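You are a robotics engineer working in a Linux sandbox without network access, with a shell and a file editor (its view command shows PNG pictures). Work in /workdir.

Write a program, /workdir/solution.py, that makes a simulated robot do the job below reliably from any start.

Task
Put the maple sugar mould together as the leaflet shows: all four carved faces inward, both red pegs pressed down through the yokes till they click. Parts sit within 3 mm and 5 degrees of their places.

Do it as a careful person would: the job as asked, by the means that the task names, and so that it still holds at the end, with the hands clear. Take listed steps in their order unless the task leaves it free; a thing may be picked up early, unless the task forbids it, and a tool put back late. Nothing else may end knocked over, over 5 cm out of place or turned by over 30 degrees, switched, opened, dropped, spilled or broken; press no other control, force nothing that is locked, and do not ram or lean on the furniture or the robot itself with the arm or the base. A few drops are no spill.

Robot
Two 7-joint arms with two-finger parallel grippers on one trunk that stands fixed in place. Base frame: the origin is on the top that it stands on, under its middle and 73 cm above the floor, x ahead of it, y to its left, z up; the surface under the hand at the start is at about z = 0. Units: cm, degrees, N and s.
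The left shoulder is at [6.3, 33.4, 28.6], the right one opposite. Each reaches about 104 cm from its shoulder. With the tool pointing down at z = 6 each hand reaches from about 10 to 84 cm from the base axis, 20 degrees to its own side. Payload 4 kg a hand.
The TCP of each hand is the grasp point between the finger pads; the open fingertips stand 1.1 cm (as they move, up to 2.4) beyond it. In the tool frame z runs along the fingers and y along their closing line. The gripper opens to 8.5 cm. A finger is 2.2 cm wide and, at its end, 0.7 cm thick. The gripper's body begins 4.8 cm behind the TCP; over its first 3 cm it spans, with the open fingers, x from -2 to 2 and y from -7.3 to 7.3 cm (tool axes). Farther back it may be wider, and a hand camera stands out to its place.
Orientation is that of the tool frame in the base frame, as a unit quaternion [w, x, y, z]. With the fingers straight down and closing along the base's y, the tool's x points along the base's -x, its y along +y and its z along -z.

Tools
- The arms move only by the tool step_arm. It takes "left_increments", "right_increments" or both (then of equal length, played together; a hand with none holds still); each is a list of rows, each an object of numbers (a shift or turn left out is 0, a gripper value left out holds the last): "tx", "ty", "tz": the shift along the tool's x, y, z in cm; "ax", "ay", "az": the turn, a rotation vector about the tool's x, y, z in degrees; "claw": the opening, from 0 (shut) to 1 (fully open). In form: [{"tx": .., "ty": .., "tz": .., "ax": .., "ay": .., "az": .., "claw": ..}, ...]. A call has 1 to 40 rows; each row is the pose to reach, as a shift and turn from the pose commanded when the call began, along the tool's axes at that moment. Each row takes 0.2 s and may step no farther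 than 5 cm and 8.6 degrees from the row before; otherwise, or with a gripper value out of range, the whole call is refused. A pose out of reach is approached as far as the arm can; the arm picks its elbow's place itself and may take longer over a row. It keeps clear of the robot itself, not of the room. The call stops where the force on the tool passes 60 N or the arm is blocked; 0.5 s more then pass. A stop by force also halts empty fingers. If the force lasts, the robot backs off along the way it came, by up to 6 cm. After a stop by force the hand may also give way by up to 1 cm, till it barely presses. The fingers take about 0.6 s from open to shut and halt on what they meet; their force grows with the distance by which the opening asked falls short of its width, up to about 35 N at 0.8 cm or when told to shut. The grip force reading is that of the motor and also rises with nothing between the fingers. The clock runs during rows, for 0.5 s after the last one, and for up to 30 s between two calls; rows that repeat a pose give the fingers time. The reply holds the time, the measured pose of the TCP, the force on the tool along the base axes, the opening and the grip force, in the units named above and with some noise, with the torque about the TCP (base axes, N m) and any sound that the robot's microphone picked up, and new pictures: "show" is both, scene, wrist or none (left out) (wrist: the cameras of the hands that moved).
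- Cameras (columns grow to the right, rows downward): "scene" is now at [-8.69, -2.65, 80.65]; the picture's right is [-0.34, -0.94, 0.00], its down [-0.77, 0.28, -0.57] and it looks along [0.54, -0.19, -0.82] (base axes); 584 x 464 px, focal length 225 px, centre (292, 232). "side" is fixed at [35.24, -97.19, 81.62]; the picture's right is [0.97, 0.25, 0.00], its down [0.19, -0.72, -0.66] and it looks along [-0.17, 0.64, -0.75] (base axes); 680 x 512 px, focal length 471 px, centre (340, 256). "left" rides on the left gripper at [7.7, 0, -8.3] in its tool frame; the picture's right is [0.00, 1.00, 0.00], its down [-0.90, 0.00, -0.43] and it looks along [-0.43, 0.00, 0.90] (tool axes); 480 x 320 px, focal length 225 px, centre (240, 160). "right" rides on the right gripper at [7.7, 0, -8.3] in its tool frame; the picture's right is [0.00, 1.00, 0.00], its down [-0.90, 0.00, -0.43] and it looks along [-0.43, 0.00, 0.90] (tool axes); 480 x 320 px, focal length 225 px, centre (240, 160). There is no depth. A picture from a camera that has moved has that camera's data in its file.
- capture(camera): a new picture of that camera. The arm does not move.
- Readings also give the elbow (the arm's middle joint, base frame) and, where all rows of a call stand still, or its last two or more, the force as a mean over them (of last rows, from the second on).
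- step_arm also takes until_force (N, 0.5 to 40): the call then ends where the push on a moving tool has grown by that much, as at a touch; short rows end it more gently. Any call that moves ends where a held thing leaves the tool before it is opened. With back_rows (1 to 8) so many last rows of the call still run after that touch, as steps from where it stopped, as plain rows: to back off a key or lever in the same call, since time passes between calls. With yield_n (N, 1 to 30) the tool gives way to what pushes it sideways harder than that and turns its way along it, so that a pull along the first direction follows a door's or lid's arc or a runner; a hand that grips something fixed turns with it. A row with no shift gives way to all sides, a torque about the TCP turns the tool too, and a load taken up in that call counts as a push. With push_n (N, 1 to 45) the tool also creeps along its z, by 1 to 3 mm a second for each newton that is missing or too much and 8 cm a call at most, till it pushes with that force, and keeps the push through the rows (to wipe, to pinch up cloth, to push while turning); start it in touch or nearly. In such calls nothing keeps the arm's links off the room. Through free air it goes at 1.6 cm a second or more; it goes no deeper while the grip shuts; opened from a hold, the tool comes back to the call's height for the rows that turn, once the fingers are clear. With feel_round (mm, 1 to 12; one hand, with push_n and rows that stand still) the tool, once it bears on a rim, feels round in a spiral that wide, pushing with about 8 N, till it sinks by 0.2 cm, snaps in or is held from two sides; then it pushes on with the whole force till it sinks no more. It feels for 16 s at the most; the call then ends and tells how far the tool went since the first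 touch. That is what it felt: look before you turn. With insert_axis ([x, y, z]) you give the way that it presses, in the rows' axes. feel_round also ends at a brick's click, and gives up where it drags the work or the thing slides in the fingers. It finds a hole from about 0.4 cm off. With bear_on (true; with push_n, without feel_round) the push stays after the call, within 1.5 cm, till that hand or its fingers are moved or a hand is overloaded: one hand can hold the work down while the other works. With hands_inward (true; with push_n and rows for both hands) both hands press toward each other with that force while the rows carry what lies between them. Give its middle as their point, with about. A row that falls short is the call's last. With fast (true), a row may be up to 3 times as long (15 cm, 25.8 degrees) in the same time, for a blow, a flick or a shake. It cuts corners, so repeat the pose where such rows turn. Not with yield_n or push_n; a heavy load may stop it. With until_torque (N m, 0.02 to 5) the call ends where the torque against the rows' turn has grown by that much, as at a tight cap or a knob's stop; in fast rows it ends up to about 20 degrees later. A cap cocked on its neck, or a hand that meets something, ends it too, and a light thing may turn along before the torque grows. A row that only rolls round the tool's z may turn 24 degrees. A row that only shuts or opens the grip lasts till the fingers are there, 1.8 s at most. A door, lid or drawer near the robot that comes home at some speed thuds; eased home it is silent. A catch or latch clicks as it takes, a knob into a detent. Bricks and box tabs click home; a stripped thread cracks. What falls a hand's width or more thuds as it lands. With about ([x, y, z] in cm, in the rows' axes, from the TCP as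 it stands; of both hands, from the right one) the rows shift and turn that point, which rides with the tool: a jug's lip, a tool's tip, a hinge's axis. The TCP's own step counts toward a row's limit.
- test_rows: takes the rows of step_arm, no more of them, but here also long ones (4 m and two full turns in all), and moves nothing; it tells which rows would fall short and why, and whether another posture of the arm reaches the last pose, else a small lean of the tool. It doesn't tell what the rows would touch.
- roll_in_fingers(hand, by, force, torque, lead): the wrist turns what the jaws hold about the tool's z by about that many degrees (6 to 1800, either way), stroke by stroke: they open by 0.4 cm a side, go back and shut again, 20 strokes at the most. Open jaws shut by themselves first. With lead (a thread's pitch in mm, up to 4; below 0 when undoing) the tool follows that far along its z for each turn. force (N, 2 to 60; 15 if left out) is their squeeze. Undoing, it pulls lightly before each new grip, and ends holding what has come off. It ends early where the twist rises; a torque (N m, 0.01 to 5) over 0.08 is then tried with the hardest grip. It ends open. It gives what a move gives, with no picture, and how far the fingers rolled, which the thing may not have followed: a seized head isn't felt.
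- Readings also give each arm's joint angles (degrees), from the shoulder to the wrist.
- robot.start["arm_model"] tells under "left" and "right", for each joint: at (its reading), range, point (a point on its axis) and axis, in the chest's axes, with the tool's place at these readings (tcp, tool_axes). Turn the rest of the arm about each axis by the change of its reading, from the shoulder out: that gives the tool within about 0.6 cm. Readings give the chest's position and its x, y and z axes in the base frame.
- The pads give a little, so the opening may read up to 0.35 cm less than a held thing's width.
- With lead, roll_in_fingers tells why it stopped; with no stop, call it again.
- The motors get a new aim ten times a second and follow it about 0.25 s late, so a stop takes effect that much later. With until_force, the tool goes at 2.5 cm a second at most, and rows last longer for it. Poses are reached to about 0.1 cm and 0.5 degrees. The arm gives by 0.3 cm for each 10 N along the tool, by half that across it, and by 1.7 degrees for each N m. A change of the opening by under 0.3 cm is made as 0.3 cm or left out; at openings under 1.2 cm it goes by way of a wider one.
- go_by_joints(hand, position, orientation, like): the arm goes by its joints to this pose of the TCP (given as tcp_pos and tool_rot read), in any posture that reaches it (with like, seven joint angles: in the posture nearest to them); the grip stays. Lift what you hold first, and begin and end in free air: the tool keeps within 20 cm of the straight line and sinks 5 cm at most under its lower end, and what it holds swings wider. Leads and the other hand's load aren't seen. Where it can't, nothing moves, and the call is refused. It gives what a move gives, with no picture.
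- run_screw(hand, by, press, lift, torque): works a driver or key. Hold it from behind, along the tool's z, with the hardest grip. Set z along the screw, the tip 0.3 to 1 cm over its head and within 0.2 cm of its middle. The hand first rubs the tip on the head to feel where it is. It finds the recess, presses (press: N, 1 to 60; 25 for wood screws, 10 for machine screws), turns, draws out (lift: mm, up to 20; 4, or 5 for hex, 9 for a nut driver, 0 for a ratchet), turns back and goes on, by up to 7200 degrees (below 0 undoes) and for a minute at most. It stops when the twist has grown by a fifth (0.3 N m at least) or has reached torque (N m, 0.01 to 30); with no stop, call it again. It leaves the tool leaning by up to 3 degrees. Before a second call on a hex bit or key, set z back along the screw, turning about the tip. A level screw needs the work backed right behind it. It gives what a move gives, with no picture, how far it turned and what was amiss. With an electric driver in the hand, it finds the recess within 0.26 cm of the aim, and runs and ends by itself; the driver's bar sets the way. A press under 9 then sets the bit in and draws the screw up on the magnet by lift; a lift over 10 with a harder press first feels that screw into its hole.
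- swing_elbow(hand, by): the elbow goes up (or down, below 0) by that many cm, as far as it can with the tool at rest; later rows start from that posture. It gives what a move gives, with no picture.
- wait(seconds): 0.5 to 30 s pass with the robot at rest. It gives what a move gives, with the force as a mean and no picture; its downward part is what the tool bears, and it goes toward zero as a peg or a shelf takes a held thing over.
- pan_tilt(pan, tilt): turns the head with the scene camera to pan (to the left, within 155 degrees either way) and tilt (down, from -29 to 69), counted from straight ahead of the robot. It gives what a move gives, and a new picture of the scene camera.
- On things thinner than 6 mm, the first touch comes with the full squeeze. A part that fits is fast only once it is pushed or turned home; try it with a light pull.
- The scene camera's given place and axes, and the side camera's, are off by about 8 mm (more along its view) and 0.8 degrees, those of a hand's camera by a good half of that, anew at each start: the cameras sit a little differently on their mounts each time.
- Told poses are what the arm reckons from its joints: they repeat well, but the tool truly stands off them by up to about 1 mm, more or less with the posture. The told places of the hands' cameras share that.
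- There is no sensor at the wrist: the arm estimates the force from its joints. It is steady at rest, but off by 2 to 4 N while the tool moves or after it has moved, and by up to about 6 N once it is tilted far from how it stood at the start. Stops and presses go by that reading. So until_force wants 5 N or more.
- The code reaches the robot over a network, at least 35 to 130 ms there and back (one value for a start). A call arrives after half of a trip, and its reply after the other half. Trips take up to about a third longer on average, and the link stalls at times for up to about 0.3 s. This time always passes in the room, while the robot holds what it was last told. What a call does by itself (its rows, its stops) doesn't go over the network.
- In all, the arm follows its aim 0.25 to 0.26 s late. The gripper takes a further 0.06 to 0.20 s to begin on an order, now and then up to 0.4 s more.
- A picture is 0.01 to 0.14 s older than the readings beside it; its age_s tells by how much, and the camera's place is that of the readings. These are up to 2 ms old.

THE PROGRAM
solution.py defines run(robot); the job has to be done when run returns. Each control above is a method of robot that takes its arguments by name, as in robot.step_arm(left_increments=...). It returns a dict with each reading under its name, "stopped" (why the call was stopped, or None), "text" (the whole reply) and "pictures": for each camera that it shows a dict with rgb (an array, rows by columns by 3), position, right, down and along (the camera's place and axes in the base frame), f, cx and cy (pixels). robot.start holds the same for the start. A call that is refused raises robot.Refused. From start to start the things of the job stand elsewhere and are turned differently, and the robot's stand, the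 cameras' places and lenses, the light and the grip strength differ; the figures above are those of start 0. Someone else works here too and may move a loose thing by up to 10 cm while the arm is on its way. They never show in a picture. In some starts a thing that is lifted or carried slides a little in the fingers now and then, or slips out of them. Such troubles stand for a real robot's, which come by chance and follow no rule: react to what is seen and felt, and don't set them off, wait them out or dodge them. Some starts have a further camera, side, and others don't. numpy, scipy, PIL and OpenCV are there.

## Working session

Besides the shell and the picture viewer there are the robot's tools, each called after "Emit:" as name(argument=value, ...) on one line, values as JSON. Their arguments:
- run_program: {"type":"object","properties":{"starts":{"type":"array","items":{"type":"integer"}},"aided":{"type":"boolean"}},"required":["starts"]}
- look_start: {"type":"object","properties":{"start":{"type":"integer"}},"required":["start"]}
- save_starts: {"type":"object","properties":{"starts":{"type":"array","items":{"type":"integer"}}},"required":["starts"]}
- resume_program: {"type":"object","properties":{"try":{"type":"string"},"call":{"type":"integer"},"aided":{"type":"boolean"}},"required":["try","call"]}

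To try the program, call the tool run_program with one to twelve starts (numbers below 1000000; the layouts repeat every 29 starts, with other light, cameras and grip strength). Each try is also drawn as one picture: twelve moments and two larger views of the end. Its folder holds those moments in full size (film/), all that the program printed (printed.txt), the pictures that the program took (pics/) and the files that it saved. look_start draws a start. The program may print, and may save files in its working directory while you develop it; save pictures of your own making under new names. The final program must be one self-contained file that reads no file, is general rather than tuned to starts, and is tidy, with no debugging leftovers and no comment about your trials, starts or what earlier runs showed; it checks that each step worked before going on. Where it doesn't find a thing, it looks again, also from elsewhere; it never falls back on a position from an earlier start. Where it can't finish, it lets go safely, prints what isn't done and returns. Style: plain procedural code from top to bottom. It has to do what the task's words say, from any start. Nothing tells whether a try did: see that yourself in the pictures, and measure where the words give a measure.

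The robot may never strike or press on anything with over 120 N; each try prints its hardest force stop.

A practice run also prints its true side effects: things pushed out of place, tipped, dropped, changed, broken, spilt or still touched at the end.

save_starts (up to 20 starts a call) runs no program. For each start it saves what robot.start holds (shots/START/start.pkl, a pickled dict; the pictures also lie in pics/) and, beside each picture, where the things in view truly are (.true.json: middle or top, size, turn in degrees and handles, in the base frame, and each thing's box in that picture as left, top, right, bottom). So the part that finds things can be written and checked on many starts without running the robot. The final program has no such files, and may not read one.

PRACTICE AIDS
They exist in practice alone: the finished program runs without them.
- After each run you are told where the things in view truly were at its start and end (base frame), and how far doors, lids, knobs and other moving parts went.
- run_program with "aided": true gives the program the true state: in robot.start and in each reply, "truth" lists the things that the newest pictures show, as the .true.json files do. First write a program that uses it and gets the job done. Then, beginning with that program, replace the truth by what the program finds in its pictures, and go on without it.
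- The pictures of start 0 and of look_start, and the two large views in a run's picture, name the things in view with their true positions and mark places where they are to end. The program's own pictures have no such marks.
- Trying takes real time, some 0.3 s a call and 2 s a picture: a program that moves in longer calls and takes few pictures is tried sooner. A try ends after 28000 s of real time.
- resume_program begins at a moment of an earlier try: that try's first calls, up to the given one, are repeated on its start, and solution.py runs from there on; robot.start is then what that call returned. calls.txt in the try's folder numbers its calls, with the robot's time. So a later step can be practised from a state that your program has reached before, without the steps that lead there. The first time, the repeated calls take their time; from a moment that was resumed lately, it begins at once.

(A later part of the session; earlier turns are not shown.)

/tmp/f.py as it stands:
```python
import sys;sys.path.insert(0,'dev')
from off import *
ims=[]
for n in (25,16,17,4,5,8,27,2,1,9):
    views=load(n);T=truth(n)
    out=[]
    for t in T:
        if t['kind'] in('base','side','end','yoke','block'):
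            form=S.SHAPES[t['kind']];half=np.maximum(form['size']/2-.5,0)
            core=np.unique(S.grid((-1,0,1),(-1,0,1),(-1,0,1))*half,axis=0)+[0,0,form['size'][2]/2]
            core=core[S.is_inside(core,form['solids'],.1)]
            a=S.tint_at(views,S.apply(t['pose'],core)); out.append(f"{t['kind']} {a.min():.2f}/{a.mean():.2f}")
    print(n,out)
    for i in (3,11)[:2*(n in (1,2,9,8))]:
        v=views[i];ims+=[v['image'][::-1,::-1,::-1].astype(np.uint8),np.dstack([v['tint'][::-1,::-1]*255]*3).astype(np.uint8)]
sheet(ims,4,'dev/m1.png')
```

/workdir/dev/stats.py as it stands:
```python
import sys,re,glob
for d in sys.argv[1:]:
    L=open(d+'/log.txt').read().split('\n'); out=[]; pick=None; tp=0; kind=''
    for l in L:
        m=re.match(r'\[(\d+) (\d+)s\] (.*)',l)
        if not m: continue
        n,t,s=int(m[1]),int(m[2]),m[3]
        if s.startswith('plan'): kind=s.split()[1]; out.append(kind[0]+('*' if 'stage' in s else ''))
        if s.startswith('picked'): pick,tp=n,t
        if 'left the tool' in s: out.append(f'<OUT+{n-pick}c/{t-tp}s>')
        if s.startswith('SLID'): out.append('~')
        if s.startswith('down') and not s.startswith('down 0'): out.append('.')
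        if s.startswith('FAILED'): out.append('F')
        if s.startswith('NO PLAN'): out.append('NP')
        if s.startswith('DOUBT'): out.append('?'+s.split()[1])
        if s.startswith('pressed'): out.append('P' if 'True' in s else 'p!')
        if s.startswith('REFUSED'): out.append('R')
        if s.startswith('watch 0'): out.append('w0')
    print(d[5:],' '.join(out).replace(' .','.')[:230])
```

Emit:
run_program(starts=[224,225,226,227,228,229,230,231,232,233,234,235])

```text
start 224: the program ran to its end; ended at 939 s after 385 calls; force stops 0; side effects: none; picture: runs/026_start224/film.png
truly, at the start (base frame, cm): mould base middle [24.4, 21.9, 1.1], turned 174.0 degrees; mould side middle [27.1, 41.1, 3.3], turned -82.0 degrees; mould end middle [27.7, 4.8, 3.9], turned -77.0 degrees; notched yoke middle [17.0, 0.3, 1.5], turned -74.0 degrees; mould side middle [34.8, 43.0, 3.3], turned -102.0 degrees; mould end middle [11.8, -13.6, 3.9], turned -77.0 degrees; notched yoke middle [16.5, -20.3, 1.5], turned -173.0 degrees; locking peg middle [31.9, -24.0, 5.3], turned 81.0 degrees; locking peg middle [31.2, -29.0, 5.3], turned 81.0 degrees; leaflet middle [56.4, 50.0, 13.3], turned -92.0 degrees; plastic tumbler middle [51.0, -14.0, 5.3], turned 90.0 degrees; plastic tumbler middle [54.0, -5.0, 5.3], turned 90.0 degrees; plastic tumbler middle [54.0, -23.0, 5.3], turned 90.0 degrees; water pitcher middle [51.2, 12.9, 9.5], turned 120.0 degrees; peg block middle [31.6, -26.5, 1.6], turned -99.0 degrees
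truly, at the end (base frame, cm): mould base middle [24.5, 21.8, 1.1], turned 174.0 degrees; mould side middle [24.8, 25.1, 4.7], turned -6.0 degrees; mould end middle [19.5, 22.3, 6.1], turned 84.0 degrees; notched yoke middle [17.0, 22.5, 7.5], turned 174.0 degrees; mould side middle [24.1, 18.4, 4.7], turned 174.0 degrees; mould end middle [29.5, 21.2, 6.1], turned -96.0 degrees; notched yoke middle [31.9, 20.9, 7.5], turned 174.0 degrees; locking peg middle [17.0, 22.5, 6.1], turned 174.0 degrees; locking peg middle [31.9, 20.9, 6.1], turned -167.0 degrees; leaflet middle [56.4, 50.0, 13.3], turned -92.0 degrees; peg block middle [31.5, -26.5, 1.6], turned -99.0 degrees
The mould is together.

start 225: the program ran to its end; ended at 1160 s after 444 calls; force stops 0; side effects: none; picture: runs/026_start225/film.png
truly, at the start (base frame, cm): mould base middle [27.9, 13.8, 1.1], turned -176.0 degrees; mould side middle [16.7, 36.4, 3.3], turned -113.0 degrees; mould end middle [26.4, -15.6, 3.9], turned -58.0 degrees; notched yoke middle [32.7, -35.0, 1.5], turned -4.0 degrees; mould side middle [36.8, 36.7, 3.3], turned -100.0 degrees; mould end middle [17.5, -26.9, 3.9], turned -79.0 degrees; notched yoke middle [16.0, 1.3, 1.5], turned -96.0 degrees; locking peg middle [37.1, -18.7, 5.3], turned 89.0 degrees; locking peg middle [37.0, -23.7, 5.3], turned 89.0 degrees; water pitcher middle [51.2, 2.9, 9.5], turned 120.0 degrees; plastic tumbler middle [54.0, -15.0, 5.3], turned 90.0 degrees; plastic tumbler middle [51.0, -24.0, 5.3], turned 90.0 degrees; leaflet middle [52.8, 41.2, 13.3], turned -90.0 degrees; peg block middle [37.1, -21.2, 1.6], turned -91.0 degrees; plastic tumbler middle [54.0, -33.0, 5.3], turned 90.0 degrees
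truly, at the end (base frame, cm): mould base middle [27.9, 13.6, 1.1], turned -176.0 degrees; mould side middle [28.2, 10.2, 4.7], turned -176.0 degrees; mould end middle [32.9, 14.0, 6.1], turned -86.0 degrees; notched yoke middle [35.4, 14.1, 7.5], turned 4.0 degrees; mould side middle [27.7, 17.0, 4.7], turned 4.0 degrees; mould end middle [22.9, 13.3, 6.1], turned 94.0 degrees; notched yoke middle [20.4, 13.0, 7.5], turned -176.0 degrees; locking peg middle [35.3, 14.1, 6.1], turned 4.0 degrees; locking peg middle [20.4, 13.1, 6.1], turned 5.0 degrees; leaflet middle [52.8, 41.2, 13.3], turned -90.0 degrees; plastic tumbler middle [54.0, -33.0, 5.3], turned 90.0 degrees; peg block middle [37.1, -21.3, 1.6], turned -91.0 degrees; plastic tumbler middle [51.0, -24.0, 5.3], turned 90.0 degrees
The mould is together.

start 226: the program ran to its end; ended at 999 s after 420 calls; force stops 0; side effects: none; picture: runs/026_start226/film.png
truly, at the start (base frame, cm): mould base middle [26.4, 15.1, 1.1], turned -88.0 degrees; mould side middle [23.5, 38.1, 3.3], turned -59.0 degrees; mould end middle [14.4, -11.8, 3.9], turned -61.0 degrees; notched yoke middle [16.6, -22.2, 1.5], turned -45.0 degrees; mould side middle [35.8, 30.4, 3.3], turned -90.0 degrees; mould end middle [25.4, -21.8, 3.9], turned -59.0 degrees; notched yoke middle [8.6, 3.2, 1.5], turned 12.0 degrees; locking peg middle [33.8, -25.5, 5.3], turned 93.0 degrees; locking peg middle [34.1, -30.5, 5.3], turned 93.0 degrees; water pitcher middle [51.2, 2.9, 9.5], turned 120.0 degrees; plastic tumbler middle [54.0, -15.0, 5.3], turned 90.0 degrees; plastic tumbler middle [51.0, -24.0, 5.3], turned 90.0 degrees; leaflet middle [53.4, 38.8, 13.3], turned -81.0 degrees; peg block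 middle [33.9, -28.0, 1.6], turned -87.0 degrees; plastic tumbler middle [54.0, -33.0, 5.3], turned 90.0 degrees
truly, at the end (base frame, cm): mould base middle [26.4, 14.9, 1.1], turned -89.0 degrees; mould side middle [23.0, 14.7, 4.7], turned 92.0 degrees; mould end middle [26.3, 19.9, 6.1], turned 1.0 degrees; notched yoke middle [26.6, 7.3, 7.5], turned 92.0 degrees; mould side middle [29.8, 14.9, 4.7], turned -88.0 degrees; mould end middle [26.6, 9.9, 6.1], turned -179.0 degrees; notched yoke middle [26.2, 22.3, 7.5], turned -88.0 degrees; locking peg middle [26.6, 7.3, 6.1], turned 91.0 degrees; locking peg middle [26.2, 22.3, 6.1], turned -88.0 degrees; leaflet middle [53.4, 38.8, 13.3], turned -81.0 degrees; peg block middle [33.9, -28.0, 1.6], turned -87.0 degrees; plastic tumbler middle [54.0, -33.0, 5.3], turned 90.0 degrees
The mould is together.

start 227: the program ran to its end; ended at 864 s after 374 calls; force stops 0; side effects: none; picture: runs/026_start227/film.png
truly, at the start (base frame, cm): mould base middle [18.8, -4.3, 1.1], turned 91.0 degrees; mould side middle [22.4, 32.3, 3.3], turned -125.0 degrees; mould end middle [33.5, -21.4, 3.9], turned -121.0 degrees; notched yoke middle [29.3, -51.9, 1.5], turned -34.0 degrees; mould side middle [31.1, 24.6, 3.3], turned -90.0 degrees; mould end middle [27.1, -37.0, 3.9], turned -57.0 degrees; notched yoke middle [7.1, -15.6, 1.5], turned 27.0 degrees; locking peg middle [37.5, -37.9, 5.3], turned 80.0 degrees; locking peg middle [36.7, -42.8, 5.3], turned 80.0 degrees; water pitcher middle [51.2, -7.1, 9.5], turned 120.0 degrees; plastic tumbler middle [54.0, -43.0, 5.3], turned 90.0 degrees; plastic tumbler middle [51.0, -34.0, 5.3], turned 90.0 degrees; peg block middle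 [37.1, -40.3, 1.6], turned -100.0 degrees; plastic tumbler middle [54.0, -25.0, 5.3], turned 90.0 degrees; leaflet middle [51.6, 28.1, 13.3], turned -98.0 degrees
truly, at the end (base frame, cm): mould base middle [18.8, -4.3, 1.1], turned 91.0 degrees; mould side middle [15.4, -4.3, 4.7], turned 91.0 degrees; mould end middle [18.9, -9.3, 6.1], turned -179.0 degrees; notched yoke middle [19.0, -11.8, 7.5], turned 91.0 degrees; mould side middle [22.2, -4.2, 4.7], turned -89.0 degrees; mould end middle [18.7, 0.7, 6.1], turned 1.0 degrees; notched yoke middle [18.7, 3.3, 7.5], turned -89.0 degrees; locking peg middle [18.9, -11.8, 6.1], turned 92.0 degrees; locking peg middle [18.7, 3.2, 6.1], turned 91.0 degrees; peg block middle [37.1, -40.3, 1.6], turned -100.0 degrees; cubby 11 door middle [17.9, 87.1, 37.8], turned to 0.0 degrees (shut 0.0, open 95.0); plastic tumbler middle [54.0, -43.0, 5.3], turned 90.0 degrees; plastic tumbler middle [51.0, -34.0, 5.3], turned 90.0 degrees; leaflet middle [51.6, 28.1, 13.3], turned -98.0 degrees; cubby 12 door middle [47.9, 87.1, 37.8], turned to 0.0 degrees (shut 0.0, open 95.0)
truly, parts that move: cubby 12 door turns from 0 (shut) to 95 (open) degrees: 0 at the start, 0 to 0 on the way, 0 at the end; cubby 11 door turns from 0 (shut) to 95 (open) degrees: 0 at the start, 0 to 0 on the way, 0 at the end
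The mould is together.

start 228: the program ran to its end; ended at 1291 s after 475 calls; force stops 0; side effects: none; picture: runs/026_start228/film.png
truly, at the start (base frame, cm): mould base middle [33.4, 11.5, 1.1], turned -93.0 degrees; mould side middle [14.3, 26.4, 3.3], turned -99.0 degrees; mould end middle [34.6, -18.7, 3.9], turned -63.0 degrees; notched yoke middle [44.3, -28.2, 1.5], turned -177.0 degrees; mould side middle [28.5, 39.2, 3.3], turned -109.0 degrees; mould end middle [19.8, -21.5, 3.9], turned -53.0 degrees; notched yoke middle [26.6, -19.5, 1.5], turned 6.0 degrees; locking peg middle [36.1, -30.6, 5.3], turned 91.0 degrees; locking peg middle [36.2, -35.6, 5.3], turned 91.0 degrees; water pitcher middle [51.2, 2.9, 9.5], turned 120.0 degrees; plastic tumbler middle [51.0, -24.0, 5.3], turned 90.0 degrees; plastic tumbler middle [54.0, -33.0, 5.3], turned 90.0 degrees; plastic tumbler middle [54.0, -15.0, 5.3], turned 90.0 degrees; peg block middle [36.1, -33.1, 1.6], turned -89.0 degrees; leaflet middle [55.9, 41.2, 13.3], turned -90.0 degrees
truly, at the end (base frame, cm): mould base middle [33.3, 11.7, 1.1], turned -93.0 degrees; mould side middle [29.9, 11.9, 4.7], turned 87.0 degrees; mould end middle [33.6, 16.7, 6.1], turned -3.0 degrees; notched yoke middle [33.7, 19.1, 7.5], turned 87.0 degrees; mould side middle [36.7, 11.5, 4.7], turned -93.0 degrees; mould end middle [33.0, 6.7, 6.1], turned 177.0 degrees; notched yoke middle [32.8, 4.2, 7.5], turned 87.0 degrees; locking peg middle [33.7, 19.1, 6.1], turned 87.0 degrees; locking peg middle [32.9, 4.2, 6.1], turned 87.0 degrees; leaflet middle [55.9, 41.2, 13.3], turned -90.0 degrees; peg block middle [36.1, -33.1, 1.6], turned -89.0 degrees; plastic tumbler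 middle [54.0, -33.0, 5.3], turned 90.0 degrees
The mould is together.

start 229: the program ran to its end; ended at 1287 s after 477 calls; force stops 0; side effects: none; picture: runs/026_start229/film.png
truly, at the start (base frame, cm): mould base middle [24.7, 28.2, 1.1], turned -15.0 degrees; mould side middle [23.8, 50.8, 3.3], turned -105.0 degrees; mould end middle [12.7, 3.5, 3.9], turned -125.0 degrees; notched yoke middle [33.3, 6.8, 1.5], turned 98.0 degrees; mould side middle [35.5, 49.0, 3.3], turned -68.0 degrees; mould end middle [15.7, -4.6, 3.9], turned -83.0 degrees; notched yoke middle [41.0, -33.2, 1.5], turned 87.0 degrees; locking peg middle [38.5, -16.2, 5.3], turned 89.0 degrees; locking peg middle [38.4, -21.2, 5.3], turned 89.0 degrees; leaflet middle [54.3, 47.5, 13.3], turned -93.0 degrees; water pitcher middle [51.2, 12.9, 9.5], turned 120.0 degrees; plastic tumbler middle [51.0, -14.0, 5.3], turned 90.0 degrees; plastic tumbler middle [54.0, -5.0, 5.3], turned 90.0 degrees; peg block middle [38.5, -18.7, 1.6], turned -91.0 degrees; plastic tumbler middle [54.0, -23.0, 5.3], turned 90.0 degrees
truly, at the end (base frame, cm): mould base middle [24.8, 28.1, 1.1], turned -16.0 degrees; mould side middle [23.8, 24.7, 4.7], turned 164.0 degrees; mould end middle [29.6, 26.7, 6.1], turned -106.0 degrees; notched yoke middle [17.6, 30.0, 7.5], turned 164.0 degrees; mould side middle [25.7, 31.3, 4.7], turned -16.0 degrees; mould end middle [19.9, 29.4, 6.1], turned 74.0 degrees; notched yoke middle [32.0, 26.0, 7.5], turned 164.0 degrees; locking peg middle [17.6, 30.0, 6.1], turned 3.0 degrees; locking peg middle [32.0, 26.0, 6.1], turned 165.0 degrees; leaflet middle [54.3, 47.5, 13.3], turned -93.0 degrees
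The mould is together.

start 230: the program ran to its end; ended at 884 s after 389 calls; force stops 0; side effects: none; picture: runs/026_start230/film.png
truly, at the start (base frame, cm): mould base middle [14.0, -17.9, 1.1], turned -4.0 degrees; mould side middle [14.6, 1.2, 3.3], turned -97.0 degrees; mould end middle [29.4, -44.4, 3.9], turned -83.0 degrees; notched yoke middle [29.2, -30.3, 1.5], turned 6.0 degrees; mould side middle [27.3, 1.3, 3.3], turned -119.0 degrees; mould end middle [19.0, -54.6, 3.9], turned -110.0 degrees; notched yoke middle [17.1, -38.8, 1.5], turned -18.0 degrees; locking peg middle [36.2, -54.9, 5.3], turned 85.0 degrees; locking peg middle [35.8, -59.9, 5.3], turned 85.0 degrees; plastic tumbler middle [49.0, -58.0, 5.3], turned 90.0 degrees; peg block middle [36.0, -57.4, 1.6], turned -95.0 degrees; plastic tumbler middle [46.0, -49.0, 5.3], turned 90.0 degrees; water pitcher middle [46.2, -22.1, 9.5], turned 120.0 degrees; leaflet middle [51.3, 15.3, 13.3], turned -90.0 degrees; plastic tumbler middle [49.0, -40.0, 5.3], turned 90.0 degrees
truly, at the end (base frame, cm): mould base middle [14.0, -17.8, 1.1], turned -5.0 degrees; mould side middle [14.3, -14.4, 4.7], turned -4.0 degrees; mould end middle [19.0, -18.2, 6.1], turned -95.0 degrees; notched yoke middle [6.5, -17.1, 7.5], turned -4.0 degrees; mould side middle [13.7, -21.2, 4.7], turned 175.0 degrees; mould end middle [9.0, -17.4, 6.1], turned 85.0 degrees; notched yoke middle [21.5, -18.4, 7.5], turned 175.0 degrees; locking peg middle [6.5, -17.1, 6.1], turned -65.0 degrees; locking peg middle [21.5, -18.4, 6.1], turned 176.0 degrees; cubby 12 door middle [42.9, 72.1, 37.8], turned to 0.0 degrees (shut 0.0, open 95.0); cubby 11 door middle [12.9, 72.1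, 37.8], turned to 0.0 degrees (shut 0.0, open 95.0); plastic tumbler middle [46.0, -49.0, 5.3], turned 90.0 degrees; peg block middle [36.0, -57.4, 1.6], turned -95.0 degrees; plastic tumbler middle [49.0, -58.0, 5.3], turned 90.0 degrees; plastic tumbler middle [49.0, -40.0, 5.3], turned 90.0 degrees; cubby 8 door middle [42.9, 72.1, 67.8], turned to 0.0 degrees (shut 0.0, open 95.0)
truly, parts that move: cubby 12 door turns from 0 (shut) to 95 (open) degrees: 0 at the start, 0 to 0 on the way, 0 at the end; cubby 11 door turns from 0 (shut) to 95 (open) degrees: 0 at the start, 0 to 0 on the way, 0 at the end; cubby 8 door turns from 0 (shut) to 95 (open) degrees: 0 at the start, 0 to 0 on the way, 0 at the end; cubby 7 door turns from 0 (shut) to 95 (open) degrees: 0 at the start, 0 to 0 on the way, 0 at the end
The mould is together.

start 231: the program ran to its end; ended at 946 s after 379 calls; force stops 0; side effects: none; picture: runs/026_start231/film.png
truly, at the start (base frame, cm): mould base middle [21.7, 18.8, 1.1], turned -86.0 degrees; mould side middle [19.2, 47.3, 3.3], turned -95.0 degrees; mould end middle [15.2, -9.3, 3.9], turned -99.0 degrees; notched yoke middle [26.8, -1.8, 1.5], turned -26.0 degrees; mould side middle [32.3, 32.0, 3.3], turned -91.0 degrees; mould end middle [20.5, -17.5, 3.9], turned -92.0 degrees; notched yoke middle [15.7, -22.2, 1.5], turned 13.0 degrees; locking peg middle [37.4, -24.9, 5.3], turned 78.0 degrees; locking peg middle [36.4, -29.8, 5.3], turned 78.0 degrees; leaflet middle [46.5, 43.5, 13.3], turned -87.0 degrees; water pitcher middle [46.2, 7.9, 9.5], turned 120.0 degrees; plastic tumbler middle [46.0, -19.0, 5.3], turned 90.0 degrees; plastic tumbler middle [49.0, -10.0, 5.3], turned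 90.0 degrees; plastic tumbler middle [49.0, -28.0, 5.3], turned 90.0 degrees; peg block middle [36.9, -27.4, 1.6], turned -102.0 degrees
truly, at the end (base frame, cm): mould base middle [21.7, 18.8, 1.1], turned -87.0 degrees; mould side middle [18.2, 18.7, 4.7], turned 93.0 degrees; mould end middle [21.4, 23.8, 6.1], turned 3.0 degrees; notched yoke middle [21.2, 26.3, 7.5], turned -87.0 degrees; mould side middle [25.0, 19.1, 4.7], turned -87.0 degrees; mould end middle [22.0, 13.8, 6.1], turned -177.0 degrees; notched yoke middle [22.0, 11.4, 7.5], turned -87.0 degrees; locking peg middle [22.0, 11.4, 6.1], turned 93.0 degrees; locking peg middle [21.2, 26.3, 6.1], turned 93.0 degrees; leaflet middle [46.5, 43.5, 13.3], turned -87.0 degrees; peg block middle [36.9, -27.4, 1.6], turned -102.0 degrees; plastic tumbler middle [49.0, -28.0, 5.3], turned 90.0 degrees
The mould is together.

start 232: the program ran to its end; ended at 889 s after 377 calls; force stops 0; side effects: none; picture: runs/026_start232/film.png
truly, at the start (base frame, cm): mould base middle [14.7, -8.2, 1.1], turned 91.0 degrees; mould side middle [28.0, 20.1, 3.3], turned -97.0 degrees; mould end middle [17.8, -39.2, 3.9], turned -125.0 degrees; notched yoke middle [40.9, -65.6, 1.5], turned -73.0 degrees; mould side middle [34.7, 16.8, 3.3], turned -79.0 degrees; mould end middle [26.5, -40.7, 3.9], turned -89.0 degrees; notched yoke middle [33.3, -27.0, 1.5], turned 26.0 degrees; locking peg middle [36.0, -49.4, 5.3], turned 99.0 degrees; locking peg middle [36.7, -54.3, 5.3], turned 99.0 degrees; water pitcher middle [51.2, -17.1, 9.5], turned 120.0 degrees; plastic tumbler middle [51.0, -44.0, 5.3], turned 90.0 degrees; peg block middle [36.3, -51.8, 1.6], turned -81.0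 degrees; plastic tumbler middle [54.0, -53.0, 5.3], turned 90.0 degrees; leaflet middle [51.2, 18.9, 13.3], turned -98.0 degrees; plastic tumbler middle [54.0, -35.0, 5.3], turned 90.0 degrees
truly, at the end (base frame, cm): mould base middle [14.8, -8.1, 1.1], turned 91.0 degrees; mould side middle [18.2, -8.0, 4.7], turned -89.0 degrees; mould end middle [14.8, -13.1, 6.1], turned -179.0 degrees; notched yoke middle [14.7, -0.5, 7.5], turned -89.0 degrees; mould side middle [11.4, -8.1, 4.7], turned 91.0 degrees; mould end middle [14.7, -3.1, 6.1], turned 1.0 degrees; notched yoke middle [14.9, -15.5, 7.5], turned -89.0 degrees; locking peg middle [14.7, -0.6, 6.1], turned 91.0 degrees; locking peg middle [14.9, -15.5, 6.1], turned -89.0 degrees; cubby 11 door middle [17.9, 77.1, 37.8], turned to 0.0 degrees (shut 0.0, open 95.0); cubby 12 door middle [47.9, 77.1, 37.8], turned to 0.0 degrees (shut 0.0, open 95.0); peg block middle [36.3, -51.8, 1.6], turned -81.0 degrees; plastic tumbler middle [51.0, -44.0, 5.3], turned 90.0 degrees; plastic tumbler middle [54.0, -53.0, 5.3], turned 90.0 degrees; plastic tumbler middle [54.0, -35.0, 5.3], turned 90.0 degrees
truly, parts that move: cubby 12 door turns from 0 (shut) to 95 (open) degrees: 0 at the start, 0 to 0 on the way, 0 at the end; cubby 11 door turns from 0 (shut) to 95 (open) degrees: 0 at the start, 0 to 0 on the way, 0 at the end
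The mould is together.

start 233: the program ran to its end; ended at 1873 s after 649 calls; force stops 0; side effects: none; picture: runs/026_start233/film.png
truly, at the start (base frame, cm): mould base middle [22.1, 14.3, 1.1], turned -32.0 degrees; mould side middle [20.3, 36.8, 3.3], turned -80.0 degrees; mould end middle [10.6, -3.0, 3.9], turned -63.0 degrees; notched yoke middle [3.0, -21.8, 1.5], turned 74.0 degrees; mould side middle [32.4, 44.7, 3.3], turned -88.0 degrees; mould end middle [24.3, -24.9, 3.9], turned -97.0 degrees; notched yoke middle [19.5, -39.7, 1.5], turned 93.0 degrees; locking peg middle [33.3, -27.5, 5.3], turned 84.0 degrees; locking peg middle [32.8, -32.5, 5.3], turned 84.0 degrees; water pitcher middle [46.2, 7.9, 9.5], turned 120.0 degrees; plastic tumbler middle [46.0, -19.0, 5.3], turned 90.0 degrees; plastic tumbler middle [49.0, -10.0, 5.3], turned 90.0 degrees; plastic tumbler middle [49.0, -28.0, 5.3], turned 90.0 degrees; peg block middle [33.0, -30.0, 1.6], turned -96.0 degrees; leaflet middle [49.7, 43.9, 13.3], turned -95.0 degrees
truly, at the end (base frame, cm): mould base middle [22.2, 14.4, 1.1], turned -32.0 degrees; mould side middle [23.9, 17.2, 4.7], turned -32.0 degrees; mould end middle [26.4, 11.6, 6.1], turned -122.0 degrees; notched yoke middle [28.4, 10.3, 7.5], turned 148.0 degrees; mould side middle [20.3, 11.5, 4.7], turned 148.0 degrees; mould end middle [17.9, 17.0, 6.1], turned 58.0 degrees; notched yoke middle [15.8, 18.4, 7.5], turned -32.0 degrees; locking peg middle [15.8, 18.4, 6.1], turned 160.0 degrees; locking peg middle [28.4, 10.3, 6.1], turned 161.0 degrees; leaflet middle [49.7, 43.9, 13.3], turned -95.0 degrees; peg block middle [33.0, -30.0, 1.6], turned -96.0 degrees; plastic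 tumbler middle [49.0, -28.0, 5.3], turned 90.0 degrees
The mould is together.

start 234: the program ran to its end; ended at 887 s after 372 calls; force stops 0; side effects: none; picture: runs/026_start234/film.png
truly, at the start (base frame, cm): mould base middle [17.9, 5.0, 1.1], turned -109.0 degrees; mould side middle [18.5, 34.6, 3.3], turned -84.0 degrees; mould end middle [20.2, -23.6, 3.9], turned -116.0 degrees; notched yoke middle [29.9, -14.4, 1.5], turned 52.0 degrees; mould side middle [24.5, 37.9, 3.3], turned -92.0 degrees; mould end middle [17.8, -35.5, 3.9], turned -94.0 degrees; notched yoke middle [10.3, -21.5, 1.5], turned 132.0 degrees; locking peg middle [30.0, -26.7, 5.3], turned 97.0 degrees; locking peg middle [30.6, -31.7, 5.3], turned 97.0 degrees; plastic tumbler middle [49.0, -38.0, 5.3], turned 90.0 degrees; water pitcher middle [46.2, -2.1, 9.5], turned 120.0 degrees; plastic tumbler middle [46.0, -29.0, 5.3], turned 90.0 degrees; plastic tumbler middle [49.0, -20.0, 5.3], turned 90.0 degrees; leaflet middle [46.9, 35.7, 13.3], turned -96.0 degrees; peg block middle [30.3, -29.2, 1.6], turned -83.0 degrees
truly, at the end (base frame, cm): mould base middle [17.8, 5.0, 1.1], turned -109.0 degrees; mould side middle [21.0, 3.8, 4.7], turned -109.0 degrees; mould end middle [16.2, 0.2, 6.1], turned 161.0 degrees; notched yoke middle [20.2, 12.0, 7.5], turned 71.0 degrees; mould side middle [14.6, 6.0, 4.7], turned 71.0 degrees; mould end middle [19.5, 9.7, 6.1], turned -19.0 degrees; notched yoke middle [15.4, -2.2, 7.5], turned 71.0 degrees; locking peg middle [15.4, -2.2, 6.1], turned 71.0 degrees; locking peg middle [20.2, 12.0, 6.1], turned 101.0 degrees; leaflet middle [46.9, 35.7, 13.3], turned -96.0 degrees; plastic tumbler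 middle [49.0, -38.0, 5.3], turned 90.0 degrees; peg block middle [30.3, -29.2, 1.6], turned -83.0 degrees; plastic tumbler middle [46.0, -29.0, 5.3], turned 90.0 degrees; cubby 12 door middle [42.9, 92.1, 37.8], turned to 0.0 degrees (shut 0.0, open 95.0)
truly, parts that move: cubby 11 door turns from 0 (shut) to 95 (open) degrees: 0 at the start, 0 to 0 on the way, 0 at the end; cubby 12 door turns from 0 (shut) to 95 (open) degrees: 0 at the start, 0 to 0 on the way, 0 at the end
The mould is together.

start 235: the program ran to its end; ended at 986 s after 448 calls; force stops 0; side effects: none; picture: runs/026_start235/film.png
truly, at the start (base frame, cm): mould base middle [19.5, -17.8, 1.1], turned 157.0 degrees; mould side middle [26.2, 10.1, 3.3], turned -71.0 degrees; mould end middle [30.4, -33.5, 3.9], turned -65.0 degrees; notched yoke middle [15.3, -53.6, 1.5], turned -84.0 degrees; mould side middle [35.8, 18.6, 3.3], turned -102.0 degrees; mould end middle [17.9, -38.6, 3.9], turned -115.0 degrees; notched yoke middle [30.1, -51.0, 1.5], turned -20.0 degrees; locking peg middle [37.5, -48.2, 5.3], turned 92.0 degrees; locking peg middle [37.7, -53.2, 5.3], turned 92.0 degrees; water pitcher middle [51.2, -17.1, 9.5], turned 120.0 degrees; peg block middle [37.6, -50.7, 1.6], turned -88.0 degrees; plastic tumbler middle [54.0, -53.0, 5.3], turned 90.0 degrees; plastic tumbler middle [51.0, -44.0, 5.3], turned 90.0 degrees; leaflet middle [51.2, 20.1, 13.3], turned -86.0 degrees; plastic tumbler middle [54.0, -35.0, 5.3], turned 90.0 degrees
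truly, at the end (base frame, cm): mould base middle [19.6, -17.8, 1.1], turned 157.0 degrees; mould side middle [21.0, -14.6, 4.7], turned -23.0 degrees; mould end middle [15.0, -15.7, 6.1], turned 66.0 degrees; notched yoke middle [12.8, -14.7, 7.5], turned -24.0 degrees; mould side middle [18.3, -20.9, 4.7], turned 156.0 degrees; mould end middle [24.2, -19.7, 6.1], turned -114.0 degrees; notched yoke middle [26.5, -20.7, 7.5], turned 156.0 degrees; locking peg middle [26.4, -20.7, 6.1], turned -23.0 degrees; locking peg middle [12.7, -14.7, 6.1], turned -54.0 degrees; cubby 12 door middle [47.9, 77.1, 37.8], turned to 0.0 degrees (shut 0.0, open 95.0); peg block middle [37.6, -50.7, 1.6], turned -88.0 degrees; plastic tumbler middle [51.0, -44.0, 5.3], turned 90.0 degrees; plastic tumbler middle [54.0, -53.0, 5.3], turned 90.0 degrees; plastic tumbler middle [54.0, -35.0, 5.3], turned 90.0 degrees
truly, parts that move: cubby 12 door turns from 0 (shut) to 95 (open) degrees: 0 at the start, 0 to 0 on the way, 0 at the end; cubby 11 door turns from 0 (shut) to 95 (open) degrees: 0 at the start, 0 to 0 on the way, 0 at the end
The mould is together.
```

```bash
cd /workdir; python3 dev/stats.py runs/026* | cut -c1-250; cp -r src /tmp/src_ctx10b; python3 dev/final.py /workdir/solution.py; python3 -c "import solution"; grep -n "open(\|pickle\|note\|STOP_AFTER\|truth\|print(" solution.py; grep -n "^\s*#" solution.py | grep -v -- "-----"
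```

```text
026_start224 s s e ~ e y ~. y p P p P
026_start225 s s e e y F y y p P p P
026_start226 s s e e y ~ ?end F y ~ y ~. p ~ F p P p P
026_start227 s s e e ~ y y p P p P
026_start228 s s e e y F y ~. y p P p ~ P
026_start229 s s <OUT+1c/2s> F s e ~ e ~ y ~. y p P p ~ P
026_start230 s s e e y y p ~ P p P
026_start231 s s e e ~ y ~ y p P p P
026_start232 s s e e y y p P p P
026_start233 s ~ s e ~ e y ~ y <OUT+2c/4s> F y* <OUT+3c/8s> F y* y <OUT+4c/10s> F y* y ~ p ~ P p P
026_start234 s s e ~ e ~ y ?yoke ~ y p P p P
026_start235 s s ~ ~. ~.. e e ~ e ?end ~ ~ y ~ y ~ ~ ~ ~ ~. p P p P
unused top set()
2159 lines
1362:    """Follows the base if it was moved, and notes which parts no longer sit in it; tells whether it was seen."""
2093:    """After a failure: notes where it was and what fell, and takes the hands up from among the things."""
2151:            print("The robot refused a move:", refusal)
2154:            print(f"Not done: {len(free_places(kind))} of the 2 {kind}s not in place.")
2156:        print("Not done: a peg has not clicked.")
2158:        print("The mould is together.")
70:# Each shape stands on its own z = 0. Carved faces look along their own -y.
226:# A peg: the height of its head's middle, its shaft's width, and how high it stands in its place till it is pressed.
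229:# Where the parts belong, in the base's own frame and in the order of the work.
241:# About how far a degree of each joint moves the hand or its load.
794:# How far a thing may be off in shift and turn when a fit begins.
936:# Half turns about a part's middle that leave its outline nearly the same.
1147:# A fit tells something about a thing only if so many of its edge points were in sight.
1519:# Where the pads may take each part: a point, the part's axis along which the fingers close, and a cost.
1533:# The turns from upright in which a part may be set down to be taken anew, the most useful first.
1538:# How much wider than a part the fingers open, and how far the hand keeps from other things; below 0 it may brush them.
1927:# How high above its place a part first has to fit between the others.
1929:# A part that stands no higher than this above its place is caught by it, and settles when it is let go.
1931:# Changes of the aim for one try after another: along the part's x and y, and about its z.
```

```bash
cd /workdir; python3 dev/final.py /tmp/f.py >/dev/null; grep -n -B3 -A2 -- "^# -----" /tmp/f.py | cut -c1-110; sed -n '/^def is_done/,$p' /tmp/f.py
```

```text
16-STATE = {}
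17-
18-
19:# ---------------------------------------------------------------- poses
20-
21-def pose(shift=(0, 0, 0), turn=(0, 0, 0)):
--
66-    return vectors / np.maximum(np.linalg.norm(vectors, axis=-1, keepdims=True), 1e-9)
67-
68-
69:# ---------------------------------------------------------------- shapes
70-# Each shape stands on its own z = 0. Carved faces look along their own -y.
71-
--
233-          "peg": [pose((x, 0, 1.3)) for x in (7.5, -7.5)]}
234-
235-
236:# ---------------------------------------------------------------- the arms' geometry
237-
238-UPPER_ARM, FOREARM, WRIST_TO_TCP, COLUMN = 42.08, 31.44, 30.95, 4.9
--
360-                           for a, b in ((1, 3), (3, 5))], 1)
361-
362-
363:# ---------------------------------------------------------------- keeping clear
364-
365-def rod(first, second, radius):
--
465-                      arm_clearance(hand, postures, balls, obstacles))
466-
467-
468:# ---------------------------------------------------------------- moving
469-
470-def call(control, **arguments):
--
603-    return any(travel(hand, posture) for posture in ranked_postures(hand, tool)[:3])
604-
605-
606:# ---------------------------------------------------------------- pictures
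607-
608-def camera_pose(picture):
--
789-    return offset, (merit.max(axis=1) > 0) * np.clip((peak - 5) / 20, 0, 1)
790-
791-
792:# ---------------------------------------------------------------- fitting shapes to pictures
793-
794-# How far a thing may be off in shift and turn when a fit begins.
--
853-            thing["match"], thing["count"] = tally[m, 0] / (tally[m, 1] + 5), tally[m, 1]
854-
855-
856:# ---------------------------------------------------------------- finding things
857-
858-CELL = 0.25
--
1139-    return votes
1140-
1141-
1142:# ---------------------------------------------------------------- looking round
1143-
1144-SURVEY = [(36, 10, 0, 15), (16, 10, 20, 0), (26, 20, 90, 0), (30, 10, 180, -5), (34, 48, 180, -5), (22, 8
--
1514-    return True
1515-
1516-
1517:# ---------------------------------------------------------------- planning a move
1518-
1519-# Where the pads may take each part: a point, the part's axis along which the fingers close, and a cost.
--
1769-    return None
1770-
1771-
1772:# ---------------------------------------------------------------- taking a part
1773-
1774-def true_tool(view, wanted):
--
1922-    return True
1923-
1924-
1925:# ---------------------------------------------------------------- putting a part in its place
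1926-
1927-# How high above its place a part first has to fit between the others.
--
2052-        peg.update(pose=raised(base_pose() @ peg["place"], height), place=None)
2053-
2054-
2055:# ---------------------------------------------------------------- the job
2056-
2057-MOST_STEPS, MOST_FAILURES = 120, 20
def is_done():
    return not any(map(free_places, PLACES)) and all(peg["clicked"] for peg in of_kind("peg"))


def work():
    """Goes step by step, and looks at everything anew after each failure."""
    sure, failures = False, 0
    for _ in range(MOST_STEPS):
        STATE.update({"trying": [], "no way": False})
        if not sure:
            sure = find_everything()
            failures += not sure
        elif is_done():
            refind_mould(look_round(base_pose()[:3, 3], 34))
            if is_done():
                return
            back_off()
            sure = False
        elif not next_step():
            back_off()
            failures += 0.25 if STATE["no way"] else 1
            is_over_mould = held_parts() and np.linalg.norm(STATE["spots"][-1] - base_pose()[:3, 3]) < 14
            sure = STATE["no way"] or is_over_mould and refind_mould([look(hand) for hand in HANDS])
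        if failures > MOST_FAILURES:
            return


def clear_hands():
    """Sets down what is still held, on a free spot or else right below, and parks both hands."""
    for part in held_parts():
        hand, grip = part["hand"], move_anywhere(part)
        if grip:
            put_down(part, grip)
        if part["hand"]:
            drop = lowest(part["kind"], tool_pose(hand) @ part["held"])
            move(hand, raised(tool_pose(hand), -drop), stride=0.5, until_force=6)
            let_go(part, part["width"] + ROOMY[0], CARRY)
    for hand in HANDS:
        make_room(hand)


def run(robot):
    get_ready(robot)
    for stage in (work, clear_hands):
        try:
            stage()
        except robot.Refused as refusal:
            print("The robot refused a move:", refusal)
    for kind in PLACES:
        if free_places(kind):
            print(f"Not done: {len(free_places(kind))} of the 2 {kind}s not in place.")
    if not all(peg["clicked"] for peg in placed_parts() if peg["kind"] == "peg"):
        print("Not done: a peg has not clicked.")
    if is_done():
        print("The mould is together.")
```

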